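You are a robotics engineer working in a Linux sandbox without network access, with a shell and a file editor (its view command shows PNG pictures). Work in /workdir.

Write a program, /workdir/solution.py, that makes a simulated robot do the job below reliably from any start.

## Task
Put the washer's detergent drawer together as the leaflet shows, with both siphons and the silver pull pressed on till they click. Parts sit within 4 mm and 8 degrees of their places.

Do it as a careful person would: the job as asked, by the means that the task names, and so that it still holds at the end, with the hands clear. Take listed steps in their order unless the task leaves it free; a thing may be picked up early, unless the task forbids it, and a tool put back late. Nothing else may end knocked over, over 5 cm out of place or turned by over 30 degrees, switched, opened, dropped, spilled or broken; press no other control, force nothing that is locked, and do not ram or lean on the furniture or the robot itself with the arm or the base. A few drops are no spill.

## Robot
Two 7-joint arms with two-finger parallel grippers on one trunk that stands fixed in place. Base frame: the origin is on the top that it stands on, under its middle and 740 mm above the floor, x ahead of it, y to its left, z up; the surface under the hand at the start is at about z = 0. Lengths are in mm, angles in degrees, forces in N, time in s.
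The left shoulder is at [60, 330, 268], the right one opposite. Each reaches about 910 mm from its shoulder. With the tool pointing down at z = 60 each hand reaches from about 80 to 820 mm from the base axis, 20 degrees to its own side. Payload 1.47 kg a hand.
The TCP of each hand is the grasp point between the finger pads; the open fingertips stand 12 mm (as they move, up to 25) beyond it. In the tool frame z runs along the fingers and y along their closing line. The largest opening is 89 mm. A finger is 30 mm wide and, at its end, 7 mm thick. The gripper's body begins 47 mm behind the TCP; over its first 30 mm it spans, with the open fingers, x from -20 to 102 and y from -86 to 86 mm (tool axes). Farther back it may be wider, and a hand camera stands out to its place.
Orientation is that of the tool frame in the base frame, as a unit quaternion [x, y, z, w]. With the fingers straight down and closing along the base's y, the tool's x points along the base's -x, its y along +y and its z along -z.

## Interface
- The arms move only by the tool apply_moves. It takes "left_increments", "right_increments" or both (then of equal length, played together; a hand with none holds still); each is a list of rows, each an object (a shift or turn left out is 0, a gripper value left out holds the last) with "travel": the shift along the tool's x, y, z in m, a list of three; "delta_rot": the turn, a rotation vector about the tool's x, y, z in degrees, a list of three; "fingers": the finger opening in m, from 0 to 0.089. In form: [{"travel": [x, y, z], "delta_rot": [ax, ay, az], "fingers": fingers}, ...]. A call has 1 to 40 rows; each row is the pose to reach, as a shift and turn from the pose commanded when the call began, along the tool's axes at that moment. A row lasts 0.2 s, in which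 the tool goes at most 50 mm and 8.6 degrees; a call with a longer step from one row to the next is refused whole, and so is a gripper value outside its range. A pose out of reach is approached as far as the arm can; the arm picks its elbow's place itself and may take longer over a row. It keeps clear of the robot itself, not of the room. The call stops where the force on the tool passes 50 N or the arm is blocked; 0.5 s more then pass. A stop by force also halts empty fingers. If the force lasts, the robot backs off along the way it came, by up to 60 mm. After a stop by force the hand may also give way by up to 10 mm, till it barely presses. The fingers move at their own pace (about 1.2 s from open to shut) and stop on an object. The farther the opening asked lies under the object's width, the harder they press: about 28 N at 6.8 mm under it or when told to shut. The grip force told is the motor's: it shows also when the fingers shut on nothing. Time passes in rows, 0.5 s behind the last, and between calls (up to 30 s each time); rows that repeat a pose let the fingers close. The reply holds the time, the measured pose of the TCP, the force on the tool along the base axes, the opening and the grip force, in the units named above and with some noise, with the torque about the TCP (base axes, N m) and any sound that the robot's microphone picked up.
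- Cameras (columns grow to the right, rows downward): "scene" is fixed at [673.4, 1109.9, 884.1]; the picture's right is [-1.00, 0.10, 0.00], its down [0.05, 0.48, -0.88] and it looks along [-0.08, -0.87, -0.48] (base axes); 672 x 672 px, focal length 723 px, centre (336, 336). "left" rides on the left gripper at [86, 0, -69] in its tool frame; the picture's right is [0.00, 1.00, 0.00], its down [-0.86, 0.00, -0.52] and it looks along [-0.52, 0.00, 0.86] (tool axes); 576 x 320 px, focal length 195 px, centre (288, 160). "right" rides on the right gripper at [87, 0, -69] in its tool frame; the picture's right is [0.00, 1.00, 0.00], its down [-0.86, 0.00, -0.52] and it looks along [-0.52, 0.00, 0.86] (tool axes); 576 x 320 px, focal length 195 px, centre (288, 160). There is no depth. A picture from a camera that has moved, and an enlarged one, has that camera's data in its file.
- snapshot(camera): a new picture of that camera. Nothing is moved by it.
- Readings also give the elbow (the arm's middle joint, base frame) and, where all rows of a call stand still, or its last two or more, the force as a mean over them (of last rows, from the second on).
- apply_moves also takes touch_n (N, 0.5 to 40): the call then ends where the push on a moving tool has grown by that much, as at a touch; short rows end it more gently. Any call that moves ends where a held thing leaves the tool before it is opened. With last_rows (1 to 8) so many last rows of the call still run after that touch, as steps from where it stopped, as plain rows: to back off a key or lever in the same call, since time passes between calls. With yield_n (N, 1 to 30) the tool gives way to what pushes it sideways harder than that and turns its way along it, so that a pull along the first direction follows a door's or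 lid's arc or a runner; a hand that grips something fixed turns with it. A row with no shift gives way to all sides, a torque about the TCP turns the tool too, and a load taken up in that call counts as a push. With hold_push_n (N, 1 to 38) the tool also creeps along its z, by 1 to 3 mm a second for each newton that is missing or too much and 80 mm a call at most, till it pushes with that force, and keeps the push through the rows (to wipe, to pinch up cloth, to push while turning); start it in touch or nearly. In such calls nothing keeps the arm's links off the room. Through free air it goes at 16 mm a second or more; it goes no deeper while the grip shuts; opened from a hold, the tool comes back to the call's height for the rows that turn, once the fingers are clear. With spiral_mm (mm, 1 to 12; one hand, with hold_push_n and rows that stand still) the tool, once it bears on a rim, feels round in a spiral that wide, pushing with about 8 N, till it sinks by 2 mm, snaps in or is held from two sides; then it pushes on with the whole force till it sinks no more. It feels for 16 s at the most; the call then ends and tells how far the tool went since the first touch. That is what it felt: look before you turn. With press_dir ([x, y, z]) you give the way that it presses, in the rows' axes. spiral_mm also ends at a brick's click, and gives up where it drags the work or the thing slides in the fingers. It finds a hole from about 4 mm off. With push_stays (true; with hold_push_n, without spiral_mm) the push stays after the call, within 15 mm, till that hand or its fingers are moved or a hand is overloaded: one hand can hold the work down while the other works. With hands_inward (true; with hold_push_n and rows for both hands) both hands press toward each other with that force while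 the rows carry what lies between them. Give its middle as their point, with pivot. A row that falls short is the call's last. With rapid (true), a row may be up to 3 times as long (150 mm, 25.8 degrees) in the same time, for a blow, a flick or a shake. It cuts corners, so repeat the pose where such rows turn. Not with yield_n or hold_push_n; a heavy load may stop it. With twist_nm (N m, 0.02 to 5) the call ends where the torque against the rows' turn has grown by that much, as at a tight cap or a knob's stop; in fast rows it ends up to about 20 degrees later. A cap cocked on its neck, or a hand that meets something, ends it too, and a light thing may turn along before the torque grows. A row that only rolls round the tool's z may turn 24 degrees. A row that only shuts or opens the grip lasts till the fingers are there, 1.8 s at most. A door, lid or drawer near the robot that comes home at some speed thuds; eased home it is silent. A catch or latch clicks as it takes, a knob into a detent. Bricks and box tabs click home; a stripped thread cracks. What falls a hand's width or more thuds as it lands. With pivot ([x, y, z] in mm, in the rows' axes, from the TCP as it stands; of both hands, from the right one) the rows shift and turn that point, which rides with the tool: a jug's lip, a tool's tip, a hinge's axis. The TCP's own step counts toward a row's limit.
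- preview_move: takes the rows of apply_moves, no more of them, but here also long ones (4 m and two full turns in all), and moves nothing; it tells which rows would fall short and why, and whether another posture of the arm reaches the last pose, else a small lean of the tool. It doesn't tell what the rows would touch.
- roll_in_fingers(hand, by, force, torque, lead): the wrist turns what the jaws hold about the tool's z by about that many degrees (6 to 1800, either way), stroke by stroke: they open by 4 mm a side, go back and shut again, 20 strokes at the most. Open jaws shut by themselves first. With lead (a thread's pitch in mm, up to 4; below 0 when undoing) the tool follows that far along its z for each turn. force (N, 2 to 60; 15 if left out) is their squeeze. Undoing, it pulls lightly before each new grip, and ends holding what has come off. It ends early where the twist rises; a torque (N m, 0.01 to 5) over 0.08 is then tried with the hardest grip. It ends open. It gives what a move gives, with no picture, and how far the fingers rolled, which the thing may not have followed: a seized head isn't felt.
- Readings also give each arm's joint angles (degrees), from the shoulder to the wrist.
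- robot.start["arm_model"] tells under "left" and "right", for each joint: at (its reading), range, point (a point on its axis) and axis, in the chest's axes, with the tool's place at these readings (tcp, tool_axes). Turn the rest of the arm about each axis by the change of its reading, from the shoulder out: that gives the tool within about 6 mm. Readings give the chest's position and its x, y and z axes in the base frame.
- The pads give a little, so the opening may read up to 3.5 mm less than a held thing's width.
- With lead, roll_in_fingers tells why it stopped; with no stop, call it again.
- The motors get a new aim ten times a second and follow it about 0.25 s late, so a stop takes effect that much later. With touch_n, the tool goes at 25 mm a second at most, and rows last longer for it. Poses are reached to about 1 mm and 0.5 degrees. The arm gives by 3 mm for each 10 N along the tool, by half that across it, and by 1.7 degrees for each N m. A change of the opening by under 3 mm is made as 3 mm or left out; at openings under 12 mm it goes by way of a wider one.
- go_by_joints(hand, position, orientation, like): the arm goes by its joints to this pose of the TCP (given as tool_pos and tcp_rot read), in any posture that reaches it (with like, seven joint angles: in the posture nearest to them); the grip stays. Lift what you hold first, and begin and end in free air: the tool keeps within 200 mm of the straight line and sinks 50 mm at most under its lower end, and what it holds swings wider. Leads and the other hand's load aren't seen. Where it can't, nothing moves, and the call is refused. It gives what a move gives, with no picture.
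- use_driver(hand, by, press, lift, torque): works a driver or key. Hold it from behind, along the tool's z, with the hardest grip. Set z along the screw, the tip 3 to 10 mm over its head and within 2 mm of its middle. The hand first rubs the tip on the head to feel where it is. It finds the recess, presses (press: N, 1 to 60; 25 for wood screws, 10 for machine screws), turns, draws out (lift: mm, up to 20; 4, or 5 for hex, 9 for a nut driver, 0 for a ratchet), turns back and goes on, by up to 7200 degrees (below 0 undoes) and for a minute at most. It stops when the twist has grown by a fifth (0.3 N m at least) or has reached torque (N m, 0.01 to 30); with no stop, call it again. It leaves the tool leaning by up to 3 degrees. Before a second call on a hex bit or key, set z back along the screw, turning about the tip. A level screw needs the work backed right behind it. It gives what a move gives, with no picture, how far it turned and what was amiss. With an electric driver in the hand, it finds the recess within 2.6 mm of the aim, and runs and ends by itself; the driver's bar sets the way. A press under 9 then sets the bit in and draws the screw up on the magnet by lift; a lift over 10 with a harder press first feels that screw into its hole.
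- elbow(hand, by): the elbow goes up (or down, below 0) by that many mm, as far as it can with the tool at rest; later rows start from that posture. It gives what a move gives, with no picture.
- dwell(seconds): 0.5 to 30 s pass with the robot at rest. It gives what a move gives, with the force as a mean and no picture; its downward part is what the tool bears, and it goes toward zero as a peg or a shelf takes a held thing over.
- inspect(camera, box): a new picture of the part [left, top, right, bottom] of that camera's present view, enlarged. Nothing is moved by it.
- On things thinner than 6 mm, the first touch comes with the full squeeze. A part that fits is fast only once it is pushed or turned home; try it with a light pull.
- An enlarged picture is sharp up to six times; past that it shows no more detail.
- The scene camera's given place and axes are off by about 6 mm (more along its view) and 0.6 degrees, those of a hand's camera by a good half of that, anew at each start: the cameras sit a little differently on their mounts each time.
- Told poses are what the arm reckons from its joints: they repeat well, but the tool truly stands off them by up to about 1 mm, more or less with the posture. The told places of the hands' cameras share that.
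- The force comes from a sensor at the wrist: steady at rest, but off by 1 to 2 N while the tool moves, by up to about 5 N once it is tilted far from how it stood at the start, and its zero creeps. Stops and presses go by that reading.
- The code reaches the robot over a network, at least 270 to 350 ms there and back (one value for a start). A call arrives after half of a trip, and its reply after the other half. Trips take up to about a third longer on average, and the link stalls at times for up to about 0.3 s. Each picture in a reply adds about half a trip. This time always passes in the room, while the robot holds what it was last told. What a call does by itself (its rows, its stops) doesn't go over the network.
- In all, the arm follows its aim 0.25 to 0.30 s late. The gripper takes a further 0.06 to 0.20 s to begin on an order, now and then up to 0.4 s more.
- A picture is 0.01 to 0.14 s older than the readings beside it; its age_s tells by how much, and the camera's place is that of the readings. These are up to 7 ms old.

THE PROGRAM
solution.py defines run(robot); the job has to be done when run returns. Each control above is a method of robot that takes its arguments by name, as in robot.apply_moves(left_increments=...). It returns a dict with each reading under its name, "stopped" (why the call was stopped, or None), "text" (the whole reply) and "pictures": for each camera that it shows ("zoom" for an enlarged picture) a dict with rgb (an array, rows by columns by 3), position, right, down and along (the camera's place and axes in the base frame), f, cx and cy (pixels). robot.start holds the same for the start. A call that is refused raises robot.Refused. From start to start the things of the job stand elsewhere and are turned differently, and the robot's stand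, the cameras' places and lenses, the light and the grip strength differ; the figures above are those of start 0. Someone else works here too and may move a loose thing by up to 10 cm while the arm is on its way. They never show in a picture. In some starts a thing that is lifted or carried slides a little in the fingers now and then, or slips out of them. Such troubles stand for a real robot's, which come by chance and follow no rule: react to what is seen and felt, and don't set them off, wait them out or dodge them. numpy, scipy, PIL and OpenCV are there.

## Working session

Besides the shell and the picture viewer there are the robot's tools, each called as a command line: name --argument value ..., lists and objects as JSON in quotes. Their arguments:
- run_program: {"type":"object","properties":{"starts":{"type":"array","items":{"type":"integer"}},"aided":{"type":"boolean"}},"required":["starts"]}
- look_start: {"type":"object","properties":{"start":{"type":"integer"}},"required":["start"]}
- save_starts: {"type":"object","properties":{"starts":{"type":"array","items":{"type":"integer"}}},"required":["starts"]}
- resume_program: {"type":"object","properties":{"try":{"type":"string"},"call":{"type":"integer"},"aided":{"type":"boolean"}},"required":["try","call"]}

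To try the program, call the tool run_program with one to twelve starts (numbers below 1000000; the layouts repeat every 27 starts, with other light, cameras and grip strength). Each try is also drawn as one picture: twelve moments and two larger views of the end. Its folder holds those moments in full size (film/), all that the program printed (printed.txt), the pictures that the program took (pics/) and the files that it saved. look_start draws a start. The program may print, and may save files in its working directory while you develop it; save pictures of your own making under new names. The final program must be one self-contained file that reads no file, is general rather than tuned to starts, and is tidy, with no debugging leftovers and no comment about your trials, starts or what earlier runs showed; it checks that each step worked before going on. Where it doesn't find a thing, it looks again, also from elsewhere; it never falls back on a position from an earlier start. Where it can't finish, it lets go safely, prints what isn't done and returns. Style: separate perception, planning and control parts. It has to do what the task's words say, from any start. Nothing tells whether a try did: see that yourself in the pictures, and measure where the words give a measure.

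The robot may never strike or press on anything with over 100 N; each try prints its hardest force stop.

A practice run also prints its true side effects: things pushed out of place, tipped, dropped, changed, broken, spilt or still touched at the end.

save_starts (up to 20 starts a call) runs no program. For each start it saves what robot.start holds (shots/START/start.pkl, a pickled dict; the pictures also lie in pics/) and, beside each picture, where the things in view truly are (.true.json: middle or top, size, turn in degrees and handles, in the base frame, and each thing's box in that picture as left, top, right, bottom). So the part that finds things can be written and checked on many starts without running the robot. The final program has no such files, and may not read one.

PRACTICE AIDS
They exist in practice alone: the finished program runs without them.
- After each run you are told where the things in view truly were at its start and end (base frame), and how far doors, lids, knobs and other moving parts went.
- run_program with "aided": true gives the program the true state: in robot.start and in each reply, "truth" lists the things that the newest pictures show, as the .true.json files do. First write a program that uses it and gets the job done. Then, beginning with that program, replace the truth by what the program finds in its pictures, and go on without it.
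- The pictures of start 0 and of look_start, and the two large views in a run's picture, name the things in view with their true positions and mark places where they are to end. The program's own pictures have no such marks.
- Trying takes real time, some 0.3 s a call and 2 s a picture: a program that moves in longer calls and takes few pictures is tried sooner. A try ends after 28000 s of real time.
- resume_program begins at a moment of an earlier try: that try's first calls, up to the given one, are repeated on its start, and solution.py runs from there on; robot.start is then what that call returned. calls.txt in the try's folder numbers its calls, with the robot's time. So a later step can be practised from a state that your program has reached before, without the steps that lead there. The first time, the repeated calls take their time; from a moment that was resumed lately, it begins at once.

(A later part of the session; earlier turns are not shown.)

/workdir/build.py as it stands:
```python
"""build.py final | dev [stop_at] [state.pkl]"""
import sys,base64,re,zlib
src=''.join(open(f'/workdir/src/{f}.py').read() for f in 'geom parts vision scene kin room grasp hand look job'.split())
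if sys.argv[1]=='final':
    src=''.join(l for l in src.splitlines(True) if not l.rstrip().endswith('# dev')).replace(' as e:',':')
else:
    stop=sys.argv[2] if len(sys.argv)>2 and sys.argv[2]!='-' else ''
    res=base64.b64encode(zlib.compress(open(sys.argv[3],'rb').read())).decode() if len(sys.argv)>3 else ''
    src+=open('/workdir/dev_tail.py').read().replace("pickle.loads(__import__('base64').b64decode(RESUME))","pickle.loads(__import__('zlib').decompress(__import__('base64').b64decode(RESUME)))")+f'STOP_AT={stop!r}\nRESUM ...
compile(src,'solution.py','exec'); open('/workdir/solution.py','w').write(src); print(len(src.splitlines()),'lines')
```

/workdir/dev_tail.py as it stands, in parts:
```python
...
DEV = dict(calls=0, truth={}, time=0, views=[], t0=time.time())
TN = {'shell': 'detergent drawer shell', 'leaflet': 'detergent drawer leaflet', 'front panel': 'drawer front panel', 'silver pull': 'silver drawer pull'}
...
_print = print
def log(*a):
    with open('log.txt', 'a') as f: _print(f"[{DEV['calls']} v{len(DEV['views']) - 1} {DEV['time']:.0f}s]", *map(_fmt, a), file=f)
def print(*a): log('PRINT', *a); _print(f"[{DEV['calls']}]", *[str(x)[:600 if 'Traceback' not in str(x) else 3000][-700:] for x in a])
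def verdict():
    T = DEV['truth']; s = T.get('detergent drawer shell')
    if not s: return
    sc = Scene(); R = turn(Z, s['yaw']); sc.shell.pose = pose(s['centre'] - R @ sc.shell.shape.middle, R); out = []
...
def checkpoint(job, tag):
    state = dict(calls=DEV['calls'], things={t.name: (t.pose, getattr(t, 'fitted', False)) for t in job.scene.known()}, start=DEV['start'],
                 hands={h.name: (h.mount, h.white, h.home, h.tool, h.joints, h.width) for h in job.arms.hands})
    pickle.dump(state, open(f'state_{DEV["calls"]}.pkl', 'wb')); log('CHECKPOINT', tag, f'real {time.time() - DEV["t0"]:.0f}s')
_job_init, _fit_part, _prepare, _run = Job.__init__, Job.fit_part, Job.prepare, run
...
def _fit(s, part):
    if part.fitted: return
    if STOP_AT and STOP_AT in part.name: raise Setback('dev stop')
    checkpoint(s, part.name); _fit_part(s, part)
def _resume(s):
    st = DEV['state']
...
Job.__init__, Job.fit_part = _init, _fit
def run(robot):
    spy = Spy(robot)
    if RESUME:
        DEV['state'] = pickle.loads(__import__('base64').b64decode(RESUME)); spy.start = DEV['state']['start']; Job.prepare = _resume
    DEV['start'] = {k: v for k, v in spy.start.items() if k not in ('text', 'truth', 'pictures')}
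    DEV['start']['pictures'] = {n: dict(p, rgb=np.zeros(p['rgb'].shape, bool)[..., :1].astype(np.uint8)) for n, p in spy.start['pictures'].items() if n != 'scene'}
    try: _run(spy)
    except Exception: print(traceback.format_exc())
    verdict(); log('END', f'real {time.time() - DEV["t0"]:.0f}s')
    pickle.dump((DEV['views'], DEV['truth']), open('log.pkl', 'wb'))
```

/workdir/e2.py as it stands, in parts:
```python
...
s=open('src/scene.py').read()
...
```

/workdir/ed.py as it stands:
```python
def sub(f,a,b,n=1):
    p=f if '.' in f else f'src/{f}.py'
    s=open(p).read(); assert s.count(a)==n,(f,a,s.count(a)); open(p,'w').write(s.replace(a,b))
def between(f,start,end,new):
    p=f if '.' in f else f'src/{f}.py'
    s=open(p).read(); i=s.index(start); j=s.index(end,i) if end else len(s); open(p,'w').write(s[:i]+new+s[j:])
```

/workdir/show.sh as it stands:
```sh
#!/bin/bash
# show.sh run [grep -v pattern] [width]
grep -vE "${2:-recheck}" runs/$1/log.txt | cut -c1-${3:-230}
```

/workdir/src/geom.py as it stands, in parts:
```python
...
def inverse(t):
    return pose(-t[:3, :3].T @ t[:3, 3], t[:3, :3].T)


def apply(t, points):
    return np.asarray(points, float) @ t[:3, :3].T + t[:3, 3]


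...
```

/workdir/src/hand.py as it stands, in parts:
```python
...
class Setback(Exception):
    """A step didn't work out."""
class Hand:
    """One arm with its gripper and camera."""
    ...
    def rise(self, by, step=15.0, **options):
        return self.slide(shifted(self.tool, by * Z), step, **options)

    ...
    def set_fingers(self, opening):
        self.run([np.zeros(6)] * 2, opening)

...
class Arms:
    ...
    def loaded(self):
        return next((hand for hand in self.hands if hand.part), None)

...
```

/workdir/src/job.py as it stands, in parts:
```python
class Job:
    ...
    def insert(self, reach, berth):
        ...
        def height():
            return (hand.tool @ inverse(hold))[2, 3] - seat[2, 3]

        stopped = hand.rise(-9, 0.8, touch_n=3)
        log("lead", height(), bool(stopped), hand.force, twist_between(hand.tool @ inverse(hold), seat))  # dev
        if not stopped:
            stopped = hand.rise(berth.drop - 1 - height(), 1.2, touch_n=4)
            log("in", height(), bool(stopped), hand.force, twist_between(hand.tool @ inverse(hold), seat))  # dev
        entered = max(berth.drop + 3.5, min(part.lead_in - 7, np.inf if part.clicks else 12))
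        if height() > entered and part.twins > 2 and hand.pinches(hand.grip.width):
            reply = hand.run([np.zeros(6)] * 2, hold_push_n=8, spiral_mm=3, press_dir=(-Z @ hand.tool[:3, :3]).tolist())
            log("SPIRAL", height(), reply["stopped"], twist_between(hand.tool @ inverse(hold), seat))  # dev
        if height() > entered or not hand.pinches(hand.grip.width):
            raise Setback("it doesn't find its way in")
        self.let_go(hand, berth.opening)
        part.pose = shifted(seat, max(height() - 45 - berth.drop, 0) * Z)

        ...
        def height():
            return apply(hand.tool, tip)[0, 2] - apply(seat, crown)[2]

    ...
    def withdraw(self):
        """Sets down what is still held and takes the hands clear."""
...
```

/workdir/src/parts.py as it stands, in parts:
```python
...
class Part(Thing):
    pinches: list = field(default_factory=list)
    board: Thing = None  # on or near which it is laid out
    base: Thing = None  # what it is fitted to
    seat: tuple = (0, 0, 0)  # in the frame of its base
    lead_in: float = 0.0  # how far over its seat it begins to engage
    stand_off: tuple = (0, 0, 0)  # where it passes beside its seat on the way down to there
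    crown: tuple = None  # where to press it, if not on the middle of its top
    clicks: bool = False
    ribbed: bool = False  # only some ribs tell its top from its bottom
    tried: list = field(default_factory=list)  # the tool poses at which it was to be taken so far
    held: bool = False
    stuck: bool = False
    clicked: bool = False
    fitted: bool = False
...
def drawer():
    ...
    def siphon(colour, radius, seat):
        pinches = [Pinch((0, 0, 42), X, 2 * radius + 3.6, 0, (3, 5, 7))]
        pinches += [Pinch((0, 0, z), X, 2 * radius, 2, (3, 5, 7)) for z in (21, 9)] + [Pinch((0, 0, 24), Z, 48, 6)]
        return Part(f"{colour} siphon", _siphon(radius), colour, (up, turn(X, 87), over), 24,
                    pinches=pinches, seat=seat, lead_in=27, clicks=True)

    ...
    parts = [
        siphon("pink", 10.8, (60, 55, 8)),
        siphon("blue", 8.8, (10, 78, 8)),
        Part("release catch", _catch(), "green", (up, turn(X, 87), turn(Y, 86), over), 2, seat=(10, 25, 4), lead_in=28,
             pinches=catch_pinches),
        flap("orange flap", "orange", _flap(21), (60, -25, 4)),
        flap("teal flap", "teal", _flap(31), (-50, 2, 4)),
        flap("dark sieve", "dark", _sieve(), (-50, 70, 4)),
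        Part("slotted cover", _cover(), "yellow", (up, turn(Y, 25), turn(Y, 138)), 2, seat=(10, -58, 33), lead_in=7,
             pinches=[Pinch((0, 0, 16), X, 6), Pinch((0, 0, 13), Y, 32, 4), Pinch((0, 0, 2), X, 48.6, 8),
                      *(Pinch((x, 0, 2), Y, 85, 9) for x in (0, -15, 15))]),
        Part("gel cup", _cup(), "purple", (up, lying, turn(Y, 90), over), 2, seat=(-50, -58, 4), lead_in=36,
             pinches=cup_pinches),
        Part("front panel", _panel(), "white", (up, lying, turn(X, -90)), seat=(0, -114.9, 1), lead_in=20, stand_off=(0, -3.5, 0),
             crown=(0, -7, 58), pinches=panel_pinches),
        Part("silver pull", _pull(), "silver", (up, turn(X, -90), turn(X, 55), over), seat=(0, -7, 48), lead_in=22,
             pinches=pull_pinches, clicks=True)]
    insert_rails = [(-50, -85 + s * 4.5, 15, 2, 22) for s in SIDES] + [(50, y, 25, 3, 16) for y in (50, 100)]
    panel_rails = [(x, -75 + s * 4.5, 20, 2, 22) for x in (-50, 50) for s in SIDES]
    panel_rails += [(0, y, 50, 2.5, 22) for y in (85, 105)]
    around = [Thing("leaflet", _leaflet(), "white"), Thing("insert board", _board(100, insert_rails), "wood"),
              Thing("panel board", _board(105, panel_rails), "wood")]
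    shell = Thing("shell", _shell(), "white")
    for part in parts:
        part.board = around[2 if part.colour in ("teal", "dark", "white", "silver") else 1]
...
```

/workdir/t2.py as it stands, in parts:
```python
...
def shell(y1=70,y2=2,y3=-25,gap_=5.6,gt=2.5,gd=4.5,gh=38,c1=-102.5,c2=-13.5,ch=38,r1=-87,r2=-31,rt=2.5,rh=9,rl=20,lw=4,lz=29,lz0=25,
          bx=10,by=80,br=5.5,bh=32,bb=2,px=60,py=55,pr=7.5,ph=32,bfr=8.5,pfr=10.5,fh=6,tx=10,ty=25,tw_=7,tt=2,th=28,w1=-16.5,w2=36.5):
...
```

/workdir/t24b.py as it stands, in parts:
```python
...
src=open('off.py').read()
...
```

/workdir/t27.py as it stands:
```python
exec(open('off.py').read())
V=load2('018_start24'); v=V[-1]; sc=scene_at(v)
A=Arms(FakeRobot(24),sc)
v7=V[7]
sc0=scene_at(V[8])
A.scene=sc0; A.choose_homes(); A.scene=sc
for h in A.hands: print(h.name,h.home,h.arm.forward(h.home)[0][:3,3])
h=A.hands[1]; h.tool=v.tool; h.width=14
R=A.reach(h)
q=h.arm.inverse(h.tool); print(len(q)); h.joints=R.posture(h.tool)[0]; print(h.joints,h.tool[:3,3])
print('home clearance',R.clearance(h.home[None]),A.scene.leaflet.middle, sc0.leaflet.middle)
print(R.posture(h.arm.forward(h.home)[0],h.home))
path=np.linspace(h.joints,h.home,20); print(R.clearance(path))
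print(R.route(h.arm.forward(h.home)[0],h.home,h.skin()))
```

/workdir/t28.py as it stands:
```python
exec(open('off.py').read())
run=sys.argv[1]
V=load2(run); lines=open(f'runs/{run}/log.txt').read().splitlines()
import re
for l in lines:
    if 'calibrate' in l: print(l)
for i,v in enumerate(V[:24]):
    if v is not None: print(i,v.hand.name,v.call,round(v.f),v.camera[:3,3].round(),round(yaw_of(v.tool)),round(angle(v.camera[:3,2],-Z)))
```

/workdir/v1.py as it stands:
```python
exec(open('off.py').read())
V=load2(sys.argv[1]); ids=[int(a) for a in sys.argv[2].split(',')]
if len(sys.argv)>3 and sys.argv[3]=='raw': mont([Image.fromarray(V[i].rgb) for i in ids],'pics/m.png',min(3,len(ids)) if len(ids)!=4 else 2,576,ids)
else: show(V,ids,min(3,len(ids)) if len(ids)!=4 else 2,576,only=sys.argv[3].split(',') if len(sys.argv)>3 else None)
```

```bash
cd /workdir && cat > e7.py <<'EOF'
exec(open('ed.py').read())
sub('parts','''    stand_off: tuple''','''    guided: float = 12.0  # how far over its seat it can no longer miss it
    stand_off: tuple''')
sub('parts','''seat=seat, lead_in=27, clicks=True)''','''seat=seat, lead_in=27, guided=20, clicks=True)''')
sub('parts','''seat=(10, -58, 33), lead_in=7,
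''','''seat=(10, -58, 33),
             lead_in=7, guided=3,
''')
sub('parts','''             pinches=pull_pinches, clicks=True)]''','''             guided=6, pinches=pull_pinches, clicks=True)]''')
sub('job','''max(berth.drop + 3.5, min(part.lead_in - 7, np.inf if part.clicks else 12))
        if height() > entered and part.twins > 2 and''','''max(berth.drop + 3.5, part.guided)
        if height() > entered and part.clicks and''')
EOF
python e7.py; grep -n "slotted cover" -A4 src/parts.py; for r in runs/01[3-8]_*; do n=$(cat $r/log.txt $r/printed.txt 2>/dev/null | grep -E "STOPPED.*left the tool" | cut -c1-60 | tr '\n' '|'); [ -n "$n" ] && echo $r $n; done; ./show.sh 018_start9 | awk -F'[][ ]' '($2>=240 && $2<=300)' | grep -v settled | cut -c1-200
```

```text
188:        Part("slotted cover", _cover(), "yellow", (up, turn(Y, 25), turn(Y, 138)), 2, seat=(10, -58, 33),
189-             lead_in=7, guided=3,
190-             pinches=[Pinch((0, 0, 16), X, 6), Pinch((0, 0, 13), Y, 32, 4), Pinch((0, 0, 2), X, 48.6, 8),
191-                      *(Pinch((x, 0, 2), Y, 85, 9) for x in (0, -15, 15))]),
192-        Part("gel cup", _cup(), "purple", (up, lying, turn(Y, 90), over), 2, seat=(-50, -58, 4), lead_in=36,
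runs/017_start13 [143 v54 323s] STOPPED apply_moves stopped in row 2 (left ha|[308 v110 608s] STOPPED apply_moves stopped in row 1 (right |[469 v177 850s] STOPPED apply_moves stopped in row 2 (left h|[572 v217 1014s] STOPPED apply_moves stopped in row 5 (right|
runs/017_start20 [348 v132 705s] STOPPED apply_moves stopped in row 6 (left h|
runs/017_start9 [331 v120 620s] STOPPED go_by_joints stopped (right hand): t|
runs/018_start20 [490 v168 952s] STOPPED apply_moves stopped in row 12 (left |
runs/018_start9 [249 v82 478s] STOPPED go_by_joints stopped (left hand): the|
[243 v81 468s] glance orange flap 0.76 [-0.27 -0.17 0.05 0.06 -0.31 -0.44] |T d=[ 0.1 -0.3 -2.3] tilt 1/0 dyaw -0.0
[244 v81 471s] down [-0.38 0.72 0.38 0.34 -0.08 -0.16]
[245 v81 473s] shut 4.10 [0.5 0.5 0. ]
[247 v82 475s] held 0.83 4.10 [ 0.11 -0.44 0.03 -0.22 -0.69 0.4 ] |T d=[ 0.8 -0.2 -1.8] tilt 0/0 dyaw -0.2
[249 v82 478s] STOPPED go_by_joints stopped (left hand): the held thing left the tool; the commanded pose is now the measured one
[249 v82 478s] PRINT The orange flap: the swing was stopped (left hand): the held thing left the tool; the commanded pose is now the measured one.
[259 v86 489s] find orange flap 25 0.76 [2.24 2.24 2.23 2.23] |T d=[-0.1 -0.2 -1.4] tilt 89/90 dyaw -0.6
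[259 v86 489s] ribs [[0.00 0 0] [0.03 0.06 0.09]]
[260 v87 489s] plan left to seat cost 20.5 grip 7.9 w42 pick tilt 31 camup False open 58 c3.0 | place tilt 60 open 58 drop 20 c5.5
[264 v88 501s] glance orange flap 0.68 [ 0.57 -0.11 0.41 -0.2 0.39 -0.19] |T d=[ 0.5 -0.2 -0.8] tilt 90/90 dyaw -0.8
[265 v88 503s] down [ 0.07 -0.03 -0.44 0.13 -0.06 0.1 ]
[267 v88 508s] skim [ 0.27 -0.13 1.06 0.13 -0.06 0.1 ] [-0.4 1.7 -0.7]
[268 v88 509s] shut 42.50 [-0.4 1.6 -0.5]
[270 v89 511s] held 0.82 42.50 [-0.4 -0.29 0.48 0.13 0.91 -0.47] |T d=[ 2. 0.5 -1.1] tilt 89/90 dyaw -0.6
[275 v90 520s] held 0.79 42.50 [-0.49 -0.22 0.37 0.12 1.25 -0.7 ] |T d=[ 0.7 -1. -1.1] tilt 1/1 dyaw -0.5
[276 v91 520s] glance shell 0.71 [-0.16 -0.01 0.01 -0.01 -0.01 -0.13] |T d=[ 0.6 -1.9 -1.2] tilt 0/0 dyaw -0.2
[279 v92 525s] held 0.80 42.50 [-0.61 0.07 0.49 0.08 1.38 -0.68] |T d=[ 0.4 -0.4 -1.4] tilt 0/1 dyaw -0.5
[280 v93 525s] glance shell 0.69 [-0.39 0.45 -0.06 -0.01 -0.01 -0.07] |T d=[ 0.4 -1.4 -1.2] tilt 0/0 dyaw -0.1
[287 v93 541s] lead 30.01 False [ 1.2 -0.5 1.9] [ 0.21 -0.36 -30.01 -0.38 -0.12 0.26]
[288 v93 543s] in 18.63 False [ 1.5 -0.3 1.4] [ 0.01 -0.32 -18.63 -0.35 -0.17 0.2 ]
[291 v94 547s] glance shell 0.68 [ 0.2 -0.06 0.01 -0.01 -0.01 -0.03] |T d=[ 0.6 -1.5 -1.2] tilt 0/0 dyaw -0.2
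[292 v95 547s] glance orange flap 0.83 [ 0.12 -0.17 -0.68 -0.13 -0.44 -0.01] |T d=[ 1.1 -1.8 -2.1] tilt 0/0 dyaw -0.2
[292 v95 547s] CHECK orange flap True [0.14 -0.68 0.46]
[292 v95 547s] CHECKPOINT teal flap real 743s
```

```bash
cd /workdir && cat > e8.py <<'EOF'
exec(open('ed.py').read())
sub('dev_tail.py','''def run(robot):
''','''_swing, _settle = Hand.swing, Hand.settle
def _due(h, *phases):
    if not DROPS or not h.part or h.part.name in DEV.setdefault('dropped', set()) or not any(d in h.part.name for d in DROPS.split(',')): return False
    return DEV.setdefault('phase', {}).setdefault(h.part.name, DEV['rng'].choice(['lift', 'swing', 'swing', 'swing', 'over', 'near'])) in phases
def _drop(h):
    p = h.part; DEV['dropped'].add(p.name); h.set_fingers(h.width + 12); h.rise(20); h.set_fingers(0)
    log('DROP', p.name, DEV['phase'][p.name], apply(inverse(DEV['job'].scene.shell.pose), p.middle)); raise Setback('dev drop')
def _sw(h, posture, splits=3):
    if _due(h, 'lift'): _drop(h)
    if _due(h, 'swing'): _swing(h, h.joints + DEV['rng'].uniform(0.1, 0.95) * (posture - h.joints)); _drop(h)
    _swing(h, posture, splits)
def _se(h, *a):
    if _due(h, 'over'): _drop(h)
    _settle(h, *a)
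    if _due(h, 'near'): _drop(h)
Hand.swing, Hand.settle = _sw, _se
def run(robot):
    DEV['rng'] = np.random.default_rng(int(abs(robot.start['left_tool_pos'][0]) * 10) + SEED)
''')
sub('dev_tail.py','''    checkpoint(s, part.name); _fit_part(s, part)
''','''    if DROPS and part.name in DEV.setdefault('lost', []): return
    checkpoint(s, part.name)
    try: _fit_part(s, part)
    except Setback:
        if not DROPS: raise
        DEV['lost'].append(part.name); print('LOST', part.name, DEV['truth'].get(TN.get(part.name, part.name), {}).get('centre'))
        if s.arms.loaded(): s.withdraw()
''')
sub('dev_tail.py','''def print(*a): log('PRINT', *a); _print(''','''def print(*a):
    log('PRINT', *a); DEV['prints'] = DEV.get('prints', 0) + 1
    if DROPS and not any(w in str(a[0]) for w in ('LOST', 'TRUE', 'Traceback', 'Stopped', 'together')): return
    _print(''')
sub('build.py',"""+f'STOP_AT={stop!r}\\nRESUME={res!r}\\n'""","""+f'STOP_AT={stop!r}\\nRESUME={res!r}\\nDROPS={os.environ.get("DROPS","")!r}\\nSEED={os.environ.get("SEED",0)}\\n'
    if os.environ.get('DROPS'): src=src.replace('for _ in range(16):','for _ in range(9):').replace('        for _ in range(3):\\n            for part in parts','        for _ in range(1):\\n            for part in parts')""")
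sub('build.py','import sys,','import os,sys,')
EOF
python e8.py
DROPS=' ' python build.py dev; sed -i 's/^A=Arms(FakeRobot(24),sc)/A=Arms(FakeRobot(24),sc); A.scene=Scene(); [A.choose_home(h) for h in A.hands]; print([h.home for h in A.hands])\nfor h in A.hands: h.joints=h.home; h.tool=h.arm.forward(h.home)[0]; h.width=14/; s/A.choose_homes()/[A.choose_home(h) for h in A.hands]/' t27.py; python t27.py; cat t24b.py | head -20
```

```text
2211 lines
[array([ 20.72, -41.3 ,  -6.17, 129.97,  -4.07,  91.16,  81.  ]), array([ 20.66, -41.3 ,  -6.09, 129.99,  -4.02,  91.15,  81.  ])]
left [-27.72 -34.07  -1.58 125.86  -0.89  88.2   36.  ] [319.98 480.03 360.  ]
right [ 20.66 -41.3   -6.09 129.99  -4.02  91.15  81.  ] [ 320. -280.  360.]
126
[ 63.91  -0.82 -46.23 132.73 -22.57  47.44 -87.  ] [ 494.  -243.   149.7]
home clearance [42.] [200.45 -25.97 132.38] [200.45 -25.97 132.38]
(array([ 20.66, -41.3 ,  -6.09, 129.99,  -4.02,  91.15,  81.  ]), np.float64(3.7751290402354695e-05))
[42. 42. 42. 42. 42. 42. 42. 42. 42. 42. 42. 42. 42. 42. 42. 42. 42. 42. 42. 42.]
(array([[  -0.48,    0.87,    0.13,  494.  ],
       [   0.83,    0.5 ,   -0.25, -243.  ],
       [  -0.28,   -0.01,   -0.96,  149.7 ],
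       [   0.  ,    0.  ,    0.  ,    1.  ]]), [array([ 20.66, -41.3 ,  -6.09, 129.99,  -4.02,  91.15,  81.  ])])
import sys
src=open('off.py').read()
exec(src.replace("src/",sys.argv[1]+"/"))
for run in sorted(glob.glob('runs/017_start*'))[int(sys.argv[2])::2]:
    V=load2(run[5:]); k=[i for i,v in enumerate(V) if v and 'gel cup' in v.poses][0]
    views=[v for v in V[9:k] if v and v.f<300 and 'leaflet' in v.poses]
    for v in views:
        w=[w for w in V[k:] if w.hand.name==v.hand.name][0]; v.hand.mount,v.hand.white=w.hand.mount,w.hand.white
    sc=scene_at(V[k]); out=[]; t0=time.time()
    for p in sc.parts: p.pose=None
    for p in sorted(sc.parts,key=lambda p:(p.colour in COLOURLESS,p.colour!="white")):
        at,sh=search(p,views,p.board.middle,240,sc.known(),(4,)); p.pose=at
        d=np.linalg.norm(p.middle-V[k].truth[tn(p)]['centre']); dt=abs(angle(at[:3,2],Z)-V[k].truth[tn(p)]['tilt'])
        out.append(f"{p.colour[:3]}{sh:.2f}"+(f"!{d:.0f}/{dt:.0f}" if d>5 or dt>10 else ''))
    print(run[9:],*out,round(time.time()-t0),flush=True)
```

```bash
cd /workdir && export OMP_NUM_THREADS=1 OPENBLAS_NUM_THREADS=1; (timeout 560 python t24b.py src 0 > /tmp/a.txt 2>&1 &) ; timeout 560 python t24b.py src 1; sleep 25; cat /tmp/a.txt
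```

```text
start13 pin0.52 blu0.57 gre0.60 ora0.58 tea0.58 yel0.67 pur0.58 whi0.61 dar0.52 sil0.65 34
start2 pin0.61 blu0.73 gre0.70 ora0.69 tea0.68 yel0.57!7/117 pur0.74 whi0.65 dar0.54 sil0.52 37
start25 pin0.67 blu0.57 gre0.70 ora0.61 tea0.67 yel0.45!7/11 pur0.63 whi0.64 dar0.54 sil0.57 35
start9 pin0.53 blu0.58 gre0.60 ora0.61 tea0.68 yel0.44!8/6 pur0.57 whi0.56 dar0.57 sil0.62 40
start0 pin0.56 blu0.56 gre0.63 ora0.66 tea0.60 yel0.57 pur0.61 whi0.58 dar0.56 sil0.54 39
start17 pin0.66 blu0.42 gre0.67 ora0.63 tea0.62 yel0.66 pur0.67 whi0.62 dar0.53 sil0.61 32
start20 pin0.56 blu0.59 gre0.64 ora0.57 tea0.61 yel0.43 pur0.59 whi0.68 dar0.61 sil0.63 34
start6 pin0.57 blu0.57 gre0.55 ora0.54 tea0.50 yel0.53 pur0.58 whi0.59 dar0.49 sil0.41!2/11 37
```

run_program --starts '[4,5,7,10,24,11]' --aided true

```text
start 4: the program ran to its end; ended at 1728 s after 883 calls; force stops 0; side effects: none; picture: runs/019_start4/film.png
truly, at the start (base frame, mm): detergent drawer shell middle [561.0, 140.0, 20.0], turned 101.0 degrees; teal flap middle [605.0, -70.0, 35.0], turned 90.0 degrees; dark sieve middle [605.0, -170.0, 35.0], turned 90.0 degrees; orange flap middle [615.0, 345.0, 35.0], turned 90.0 degrees; gel cup middle [445.0, 345.0, 32.0], turned 90.0 degrees; slotted cover middle [530.0, 350.0, 19.0], turned -96.0 degrees; release catch middle [583.0, 409.0, 32.0], turned 90.0 degrees; drawer front panel middle [451.0, -179.0, 43.0], turned 75.0 degrees; blue siphon middle [698.0, 484.0, 10.0], turned -159.0 degrees; pink siphon middle [512.0, 427.0, 20.0], turned 169.0 degrees; silver drawer pull middle [534.0, -193.0, 19.0], turned 111.0 degrees; detergent drawer leaflet middle [218.0, 50.0, 133.0], turned 98.0 degrees; panel board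 middle [530.0, -120.0, 11.0], turned 90.0 degrees; insert board middle [530.0, 395.0, 11.0], turned 90.0 degrees
truly, at the end (base frame, mm): detergent drawer shell middle [563.0, 139.0, 20.0], turned 101.0 degrees; teal flap middle [570.0, 89.0, 31.0], turned 102.0 degrees; dark sieve middle [553.0, -74.0, 10.0], turned 96.0 degrees; orange flap middle [576.0, 203.0, 31.0], turned 102.0 degrees; gel cup middle [630.0, 101.0, 28.0], turned -79.0 degrees; slotted cover middle [618.0, 160.0, 44.0], turned -78.0 degrees; release catch middle [560.0, 79.0, 28.0], turned -83.0 degrees; drawer front panel middle [680.0, 162.0, 36.0], turned 101.0 degrees; blue siphon middle [484.0, 134.0, 32.0], turned 132.0 degrees; pink siphon middle [497.0, 187.0, 32.0], turned -111.0 degrees; silver drawer pull middle [542.0, -13.0, 19.0], turned 95.0 degrees; insert board middle [530.0, 395.0, 11.0], turned 90.0 degrees
[396] LOST release catch [543.0, 161.0, 112.0]
[593] LOST dark sieve [553.0, -73.0, 10.0]
[872] LOST silver pull [542.0, -13.0, 19.0]
[883] TRUE worst 232.2 mm silver pull, 180 deg; off: ['release catch', 'dark sieve', 'silver pull'] real 2681s

start 5: the program ran to its end; ended at 3022 s after 1644 calls; force stops 0; side effects: none; picture: runs/019_start5/film.png
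truly, at the start (base frame, mm): detergent drawer shell middle [559.0, -57.0, 20.0], turned -85.0 degrees; teal flap middle [606.0, -248.0, 35.0], turned 93.0 degrees; dark sieve middle [612.0, -348.0, 35.0], turned 93.0 degrees; orange flap middle [615.0, 145.0, 35.0], turned 90.0 degrees; gel cup middle [445.0, 145.0, 32.0], turned 90.0 degrees; slotted cover middle [575.0, 216.0, 19.0], turned -91.0 degrees; release catch middle [572.0, 120.0, 32.0], turned -93.0 degrees; drawer front panel middle [435.0, -308.0, 43.0], turned 93.0 degrees; blue siphon middle [662.0, 204.0, 16.0], turned -79.0 degrees; pink siphon middle [691.0, 166.0, 12.0], turned 9.0 degrees; silver drawer pull middle [510.0, -281.0, 19.0], turned -22.0 degrees; insert board middle [530.0, 195.0, 11.0], turned 90.0 degrees; panel board middle [534.0, -303.0, 11.0], turned 93.0 degrees; detergent drawer leaflet middle [210.0, -3.0, 133.0], turned 84.0 degrees
truly, at the end (base frame, mm): detergent drawer shell middle [561.0, -55.0, 20.0], turned -85.0 degrees; teal flap middle [558.0, -5.0, 35.0], turned 95.0 degrees; dark sieve middle [673.0, -162.0, 16.0], turned -91.0 degrees; orange flap middle [562.0, -5.0, 6.0], turned 95.0 degrees; gel cup middle [498.0, -11.0, 28.0], turned 95.0 degrees; slotted cover middle [504.0, -70.0, 44.0], turned -85.0 degrees; release catch middle [587.0, -63.0, 28.0], turned -85.0 degrees; drawer front panel middle [442.0, -66.0, 36.0], turned -85.0 degrees; blue siphon middle [640.0, -59.0, 32.0], turned 70.0 degrees; pink siphon middle [621.0, -110.0, 32.0], turned 17.0 degrees; silver drawer pull middle [433.0, -67.0, 60.0], turned -85.0 degrees
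[385] LOST orange flap [563.0, -8.0, 6.0]
[1330] LOST dark sieve [673.0, -162.0, 17.0]
[1644] TRUE worst 170.1 mm dark sieve, 90 deg; off: ['orange flap', 'teal flap', 'dark sieve'] real 3823s

start 7: the program ran to its end; ended at 2594 s after 1239 calls; force stops 3, the hardest at 53 N; side effects: none; picture: runs/019_start7/film.png
truly, at the start (base frame, mm): detergent drawer shell middle [521.0, -24.0, 20.0], turned 96.0 degrees; teal flap middle [610.0, -209.0, 35.0], turned 93.0 degrees; dark sieve middle [614.0, -309.0, 35.0], turned 93.0 degrees; orange flap middle [605.0, 188.0, 35.0], turned 89.0 degrees; gel cup middle [446.0, 172.0, 32.0], turned -136.0 degrees; slotted cover middle [447.0, 290.0, 27.0], turned 89.0 degrees; release catch middle [643.0, 263.0, 32.0], turned -5.0 degrees; drawer front panel middle [438.0, -267.0, 43.0], turned 93.0 degrees; blue siphon middle [566.0, 240.0, 18.0], turned 31.0 degrees; pink siphon middle [520.0, 232.0, 20.0], turned -98.0 degrees; silver drawer pull middle [488.0, -263.0, 19.0], turned 97.0 degrees; detergent drawer leaflet middle [212.0, -26.0, 133.0], turned 91.0 degrees; insert board middle [521.0, 239.0, 11.0], turned 89.0 degrees; panel board middle [537.0, -263.0, 11.0], turned 93.0 degrees
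truly, at the end (base frame, mm): detergent drawer shell middle [523.0, -24.0, 20.0], turned 96.0 degrees; teal flap middle [526.0, -74.0, 31.0], turned 95.0 degrees; dark sieve middle [459.0, -82.0, 31.0], turned 96.0 degrees; orange flap middle [547.0, 263.0, 10.0], turned -153.0 degrees; gel cup middle [586.0, -68.0, 28.0], turned -85.0 degrees; slotted cover middle [626.0, 262.0, 19.0], turned 0.0 degrees; release catch middle [610.0, -9.0, 28.0], turned 99.0 degrees; drawer front panel middle [711.0, -2.0, 11.0], turned -87.0 degrees; blue siphon middle [444.0, -22.0, 32.0], turned -109.0 degrees; pink siphon middle [496.0, 31.0, 16.0], turned -94.0 degrees; silver drawer pull middle [659.0, -23.0, 11.0], turned 93.0 degrees
[156] LOST pink siphon [494.0, 31.0, 16.0]
[342] LOST release catch [609.0, -11.0, 28.0]
[585] LOST orange flap [547.0, 263.0, 10.0]
[1020] LOST slotted cover [626.0, 262.0, 19.0]
[1227] LOST silver pull [659.0, -23.0, 11.0]
[1239] TRUE worst 275.1 mm slotted cover, 180 deg; off: ['pink siphon', 'release catch', 'orange flap', 'slotted cover', 'front panel', 'silver pull'] real 3640s

start 10: the program ran to its end; ended at 2150 s after 1000 calls; force stops 0; side effects: none; picture: runs/019_start10/film.png
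truly, at the start (base frame, mm): detergent drawer shell middle [542.0, 44.0, 20.0], turned 101.0 degrees; teal flap middle [614.0, -168.0, 35.0], turned 96.0 degrees; dark sieve middle [625.0, -267.0, 35.0], turned 96.0 degrees; orange flap middle [615.0, 245.0, 35.0], turned 90.0 degrees; gel cup middle [470.0, 208.0, 32.0], turned -166.0 degrees; slotted cover middle [417.0, 339.0, 25.0], turned 119.0 degrees; release catch middle [686.0, 304.0, 7.0], turned 93.0 degrees; drawer front panel middle [447.0, -236.0, 43.0], turned 96.0 degrees; blue siphon middle [554.0, 307.0, 18.0], turned -15.0 degrees; pink siphon middle [606.0, 317.0, 20.0], turned -149.0 degrees; silver drawer pull middle [525.0, -295.0, 19.0], turned -55.0 degrees; detergent drawer leaflet middle [220.0, -77.0, 133.0], turned 93.0 degrees; insert board middle [530.0, 295.0, 11.0], turned 90.0 degrees; panel board middle [545.0, -225.0, 11.0], turned 96.0 degrees
truly, at the end (base frame, mm): detergent drawer shell middle [543.0, 41.0, 20.0], turned 101.0 degrees; teal flap middle [551.0, -8.0, 31.0], turned 101.0 degrees; dark sieve middle [484.0, -22.0, 31.0], turned 101.0 degrees; orange flap middle [619.0, 321.0, 10.0], turned 37.0 degrees; gel cup middle [609.0, 5.0, 28.0], turned -78.0 degrees; slotted cover middle [496.0, 149.0, 15.0], turned 138.0 degrees; release catch middle [517.0, 46.0, 28.0], turned 101.0 degrees; drawer front panel middle [531.0, -150.0, 15.0], turned 103.0 degrees; blue siphon middle [465.0, 36.0, 32.0], turned -94.0 degrees; pink siphon middle [477.0, 89.0, 32.0], turned 73.0 degrees; silver drawer pull middle [521.0, -185.0, 39.0], turned 24.0 degrees
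[515] LOST orange flap [619.0, 321.0, 10.0]
[760] LOST slotted cover [496.0, 149.0, 15.0]
[894] LOST front panel [532.0, -151.0, 15.0]
[985] LOST silver pull [521.0, -185.0, 39.0]
[1000] TRUE worst 290.7 mm silver pull, 177 deg; off: ['orange flap', 'slotted cover', 'front panel', 'silver pull'] real 3174s

start 24: the program ran to its end; ended at 2119 s after 1134 calls; force stops 0; side effects: none; picture: runs/019_start24/film.png
truly, at the start (base frame, mm): detergent drawer shell middle [540.0, -59.0, 20.0], turned 89.0 degrees; teal flap middle [618.0, -266.0, 35.0], turned 92.0 degrees; dark sieve middle [621.0, -366.0, 35.0], turned 92.0 degrees; orange flap middle [613.0, 140.0, 35.0], turned 90.0 degrees; gel cup middle [443.0, 139.0, 32.0], turned 90.0 degrees; slotted cover middle [452.0, 239.0, 27.0], turned 90.0 degrees; release catch middle [657.0, 155.0, 32.0], turned -90.0 degrees; drawer front panel middle [666.0, -259.0, 43.0], turned -94.0 degrees; blue siphon middle [564.0, 212.0, 18.0], turned 72.0 degrees; pink siphon middle [642.0, 237.0, 20.0], turned -60.0 degrees; silver drawer pull middle [540.0, -445.0, 10.0], turned 3.0 degrees; detergent drawer leaflet middle [203.0, -21.0, 133.0], turned 77.0 degrees; panel board middle [545.0, -319.0, 11.0], turned 92.0 degrees; insert board middle [528.0, 190.0, 11.0], turned 90.0 degrees
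truly, at the end (base frame, mm): detergent drawer shell middle [538.0, -58.0, 20.0], turned 89.0 degrees; teal flap middle [536.0, -108.0, 31.0], turned 89.0 degrees; dark sieve middle [467.0, -107.0, 31.0], turned 89.0 degrees; orange flap middle [564.0, 1.0, 31.0], turned -91.0 degrees; gel cup middle [596.0, -109.0, 28.0], turned 91.0 degrees; slotted cover middle [597.0, -50.0, 44.0], turned 89.0 degrees; release catch middle [513.0, -48.0, 28.0], turned -90.0 degrees; drawer front panel middle [657.0, -60.0, 36.0], turned 89.0 degrees; blue siphon middle [460.0, -47.0, 32.0], turned 0.0 degrees; pink siphon middle [484.0, 2.0, 32.0], turned -123.0 degrees; silver drawer pull middle [536.0, -417.0, 10.0], turned 2.0 degrees; detergent drawer leaflet middle [203.0, -21.0, 133.0], turned 77.0 degrees; panel board middle [544.0, -302.0, 11.0], turned 92.0 degrees
[1120] LOST silver pull [536.0, -417.0, 10.0]
[1134] TRUE worst 382.6 mm silver pull, 180 deg; off: ['gel cup', 'silver pull'] real 2943s

start 11: the program ran to its end; ended at 236 s after 98 calls; force stops 0; side effects: none; picture: runs/019_start11/film.png
truly, at the start (base frame, mm): detergent drawer shell middle [519.0, -75.0, 20.0], turned 88.0 degrees; teal flap middle [621.0, -268.0, 35.0], turned 94.0 degrees; dark sieve middle [627.0, -367.0, 35.0], turned 94.0 degrees; orange flap middle [615.0, 145.0, 35.0], turned 90.0 degrees; gel cup middle [514.0, 116.0, 32.0], turned 0.0 degrees; slotted cover middle [473.0, 240.0, 27.0], turned -84.0 degrees; release catch middle [560.0, 201.0, 32.0], turned -11.0 degrees; drawer front panel middle [450.0, -329.0, 43.0], turned 94.0 degrees; blue siphon middle [498.0, 174.0, 18.0], turned 41.0 degrees; pink siphon middle [450.0, 172.0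, 20.0], turned -52.0 degrees; silver drawer pull middle [521.0, -241.0, 19.0], turned 114.0 degrees; panel board middle [549.0, -323.0, 11.0], turned 94.0 degrees; detergent drawer leaflet middle [219.0, 23.0, 133.0], turned 82.0 degrees; insert board middle [530.0, 195.0, 11.0], turned 90.0 degrees
truly, at the end (base frame, mm): detergent drawer shell middle [519.0, -75.0, 20.0], turned 88.0 degrees; teal flap middle [621.0, -268.0, 35.0], turned 94.0 degrees; dark sieve middle [627.0, -367.0, 35.0], turned 94.0 degrees; orange flap middle [615.0, 145.0, 35.0], turned 90.0 degrees; gel cup middle [514.0, 116.0, 32.0], turned 0.0 degrees; slotted cover middle [473.0, 240.0, 27.0], turned -84.0 degrees; release catch middle [560.0, 201.0, 32.0], turned -11.0 degrees; drawer front panel middle [450.0, -329.0, 43.0], turned 94.0 degrees; blue siphon middle [498.0, 174.0, 18.0], turned 41.0 degrees; pink siphon middle [450.0, 172.0, 20.0], turned -52.0 degrees; silver drawer pull middle [521.0, -241.0, 19.0], turned 114.0 degrees; panel board middle [549.0, -323.0, 11.0], turned 94.0 degrees
[96] Stopped: the left camera doesn't show the shell well.
[98] TRUE worst 324.7 mm slotted cover, 88 deg; off: ['pink siphon', 'blue siphon', 'release catch', 'orange flap', 'teal flap', 'dark sieve', 'slotted cover', 'gel cup', 'front panel', 'silver pull'] real 379s
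```

```bash
cd /workdir; ./show.sh 019_start11 | cut -c1-170; python t28.py 019_start11 | tail -16; python v1.py 019_start11 15,16,17,18,21,22,23,24 shell
```

```text
[19 v7 38s] find insert board 550 0.45 [1.70 1.59 1.59 1.55] |T d=[-1.1 0.2 -0.2] tilt 0/0 dyaw -0.1
[19 v7 38s] find panel board 550 0.50 [2.00 1.78 1.38 1.24] |T d=[-2.2 3.1 0.3] tilt 0/0 dyaw -0.3
[19 v7 38s] find shell 550 0.35 [1.70 1.12 1.06 0.88] |T d=[-1.4 1.4 1.6] tilt 0/0 dyaw 0.4
[19 v7 38s] find leaflet 550 0.45 [1.47 1.09 1.07 1.04] |T d=[ 1.4 2. -0.6] tilt 0/0 dyaw -0.6
[25 v8 74s] off posture [ -4.5 1.4 20.6 129.4 -1.6 48.9 -162.8] [ -31.29 1.71 47.55 129.63 -2.7 48.55 -162. ]
[33 v11 91s] calibrate right [0.55 0.64 0.60 0.61] [ 0.39 -3.34 -1.68 -0.55 0.34 0.07] |T d=[-0.6 -0.3 1.6] tilt 0/0 dyaw 0.0
[53 v18 133s] calibrate left [0.43 0.53 0.49 0.52] [ 1.58 1.44 -2.27 -0.38 0.06 -0.36] |T d=[-1.1 -0. 1.4] tilt 0/0 dyaw 0.2
[59 v20 145s] find shell 200 0.54 [1.88 1.82 0.97 0.94] |T d=[-0.6 -0.2 1.2] tilt 0/0 dyaw 0.2
[71 v24 174s] calibrate left [0.39 0.48 0.50 0.48] [ 1.67 1.09 -2.61 -0.33 -0.12 -0.01] |T d=[0.4 0.2 0.9] tilt 0/0 dyaw -0.2
[77 v26 187s] find shell 200 0.54 [1.87 1.82 0.95 0.88] |T d=[-0.4 -0.3 1.2] tilt 0/0 dyaw 0.2
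[90 v30 218s] calibrate left [0.44 0.54 0.54 0.55] [ 1.24 1.15 -1.85 -0.37 0.11 -0.31] |T d=[-1.2 -0.1 1.1] tilt 0/0 dyaw 0.2
[96 v32 229s] find shell 200 0.53 [1.85 1.80 0.93 0.88] |T d=[-0.6 -0.3 1.1] tilt 0/0 dyaw 0.2
[96 v32 229s] PRINT Stopped: the left camera doesn't show the shell well.
[98 v32 236s] PRINT Not fitted: pink siphon, blue siphon, release catch, orange flap, teal flap, dark sieve, slotted cover, gel cup, front panel, silver pull.
[98 v32 236s] PRINT TRUE worst 324.7 mm slotted cover, 88 deg; off: [pink siphon blue siphon release catch orange flap teal flap dark sieve slotted cover gel cup front pa
[98 v32 236s] END real 379s
8 right 23 195 [565. -47. 275.] 30 31
9 right 27 195 [ 402. -207.  212.] 180 31
10 right 30 195 [ 652. -190.  213.] -90 31
11 right 33 195 [485. 100. 213.] 150 31
12 right 35 195 [ 570. -179.  242.] 150 32
13 right 38 195 [ 437. -410.  241.] 150 31
14 right 40 195 [ 376. -221.  196.] 150 46
15 left 45 195 [565. -47. 278.] 30 31
16 left 48 195 [ 403. -209.  213.] 180 31
17 left 51 195 [425.  87. 204.] 120 46
18 left 53 195 [ 552. -249.  213.] -30 31
19 right 57 195 [ 410. -211.  302.] -60 32
20 right 59 195 [692. -49. 303.] -60 32
21 left 64 195 [571. -44. 307.] 30 31
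22 left 67 195 [ 390. -224.  235.] -180 31
23 left 69 195 [434.  64. 264.] -120 1
```

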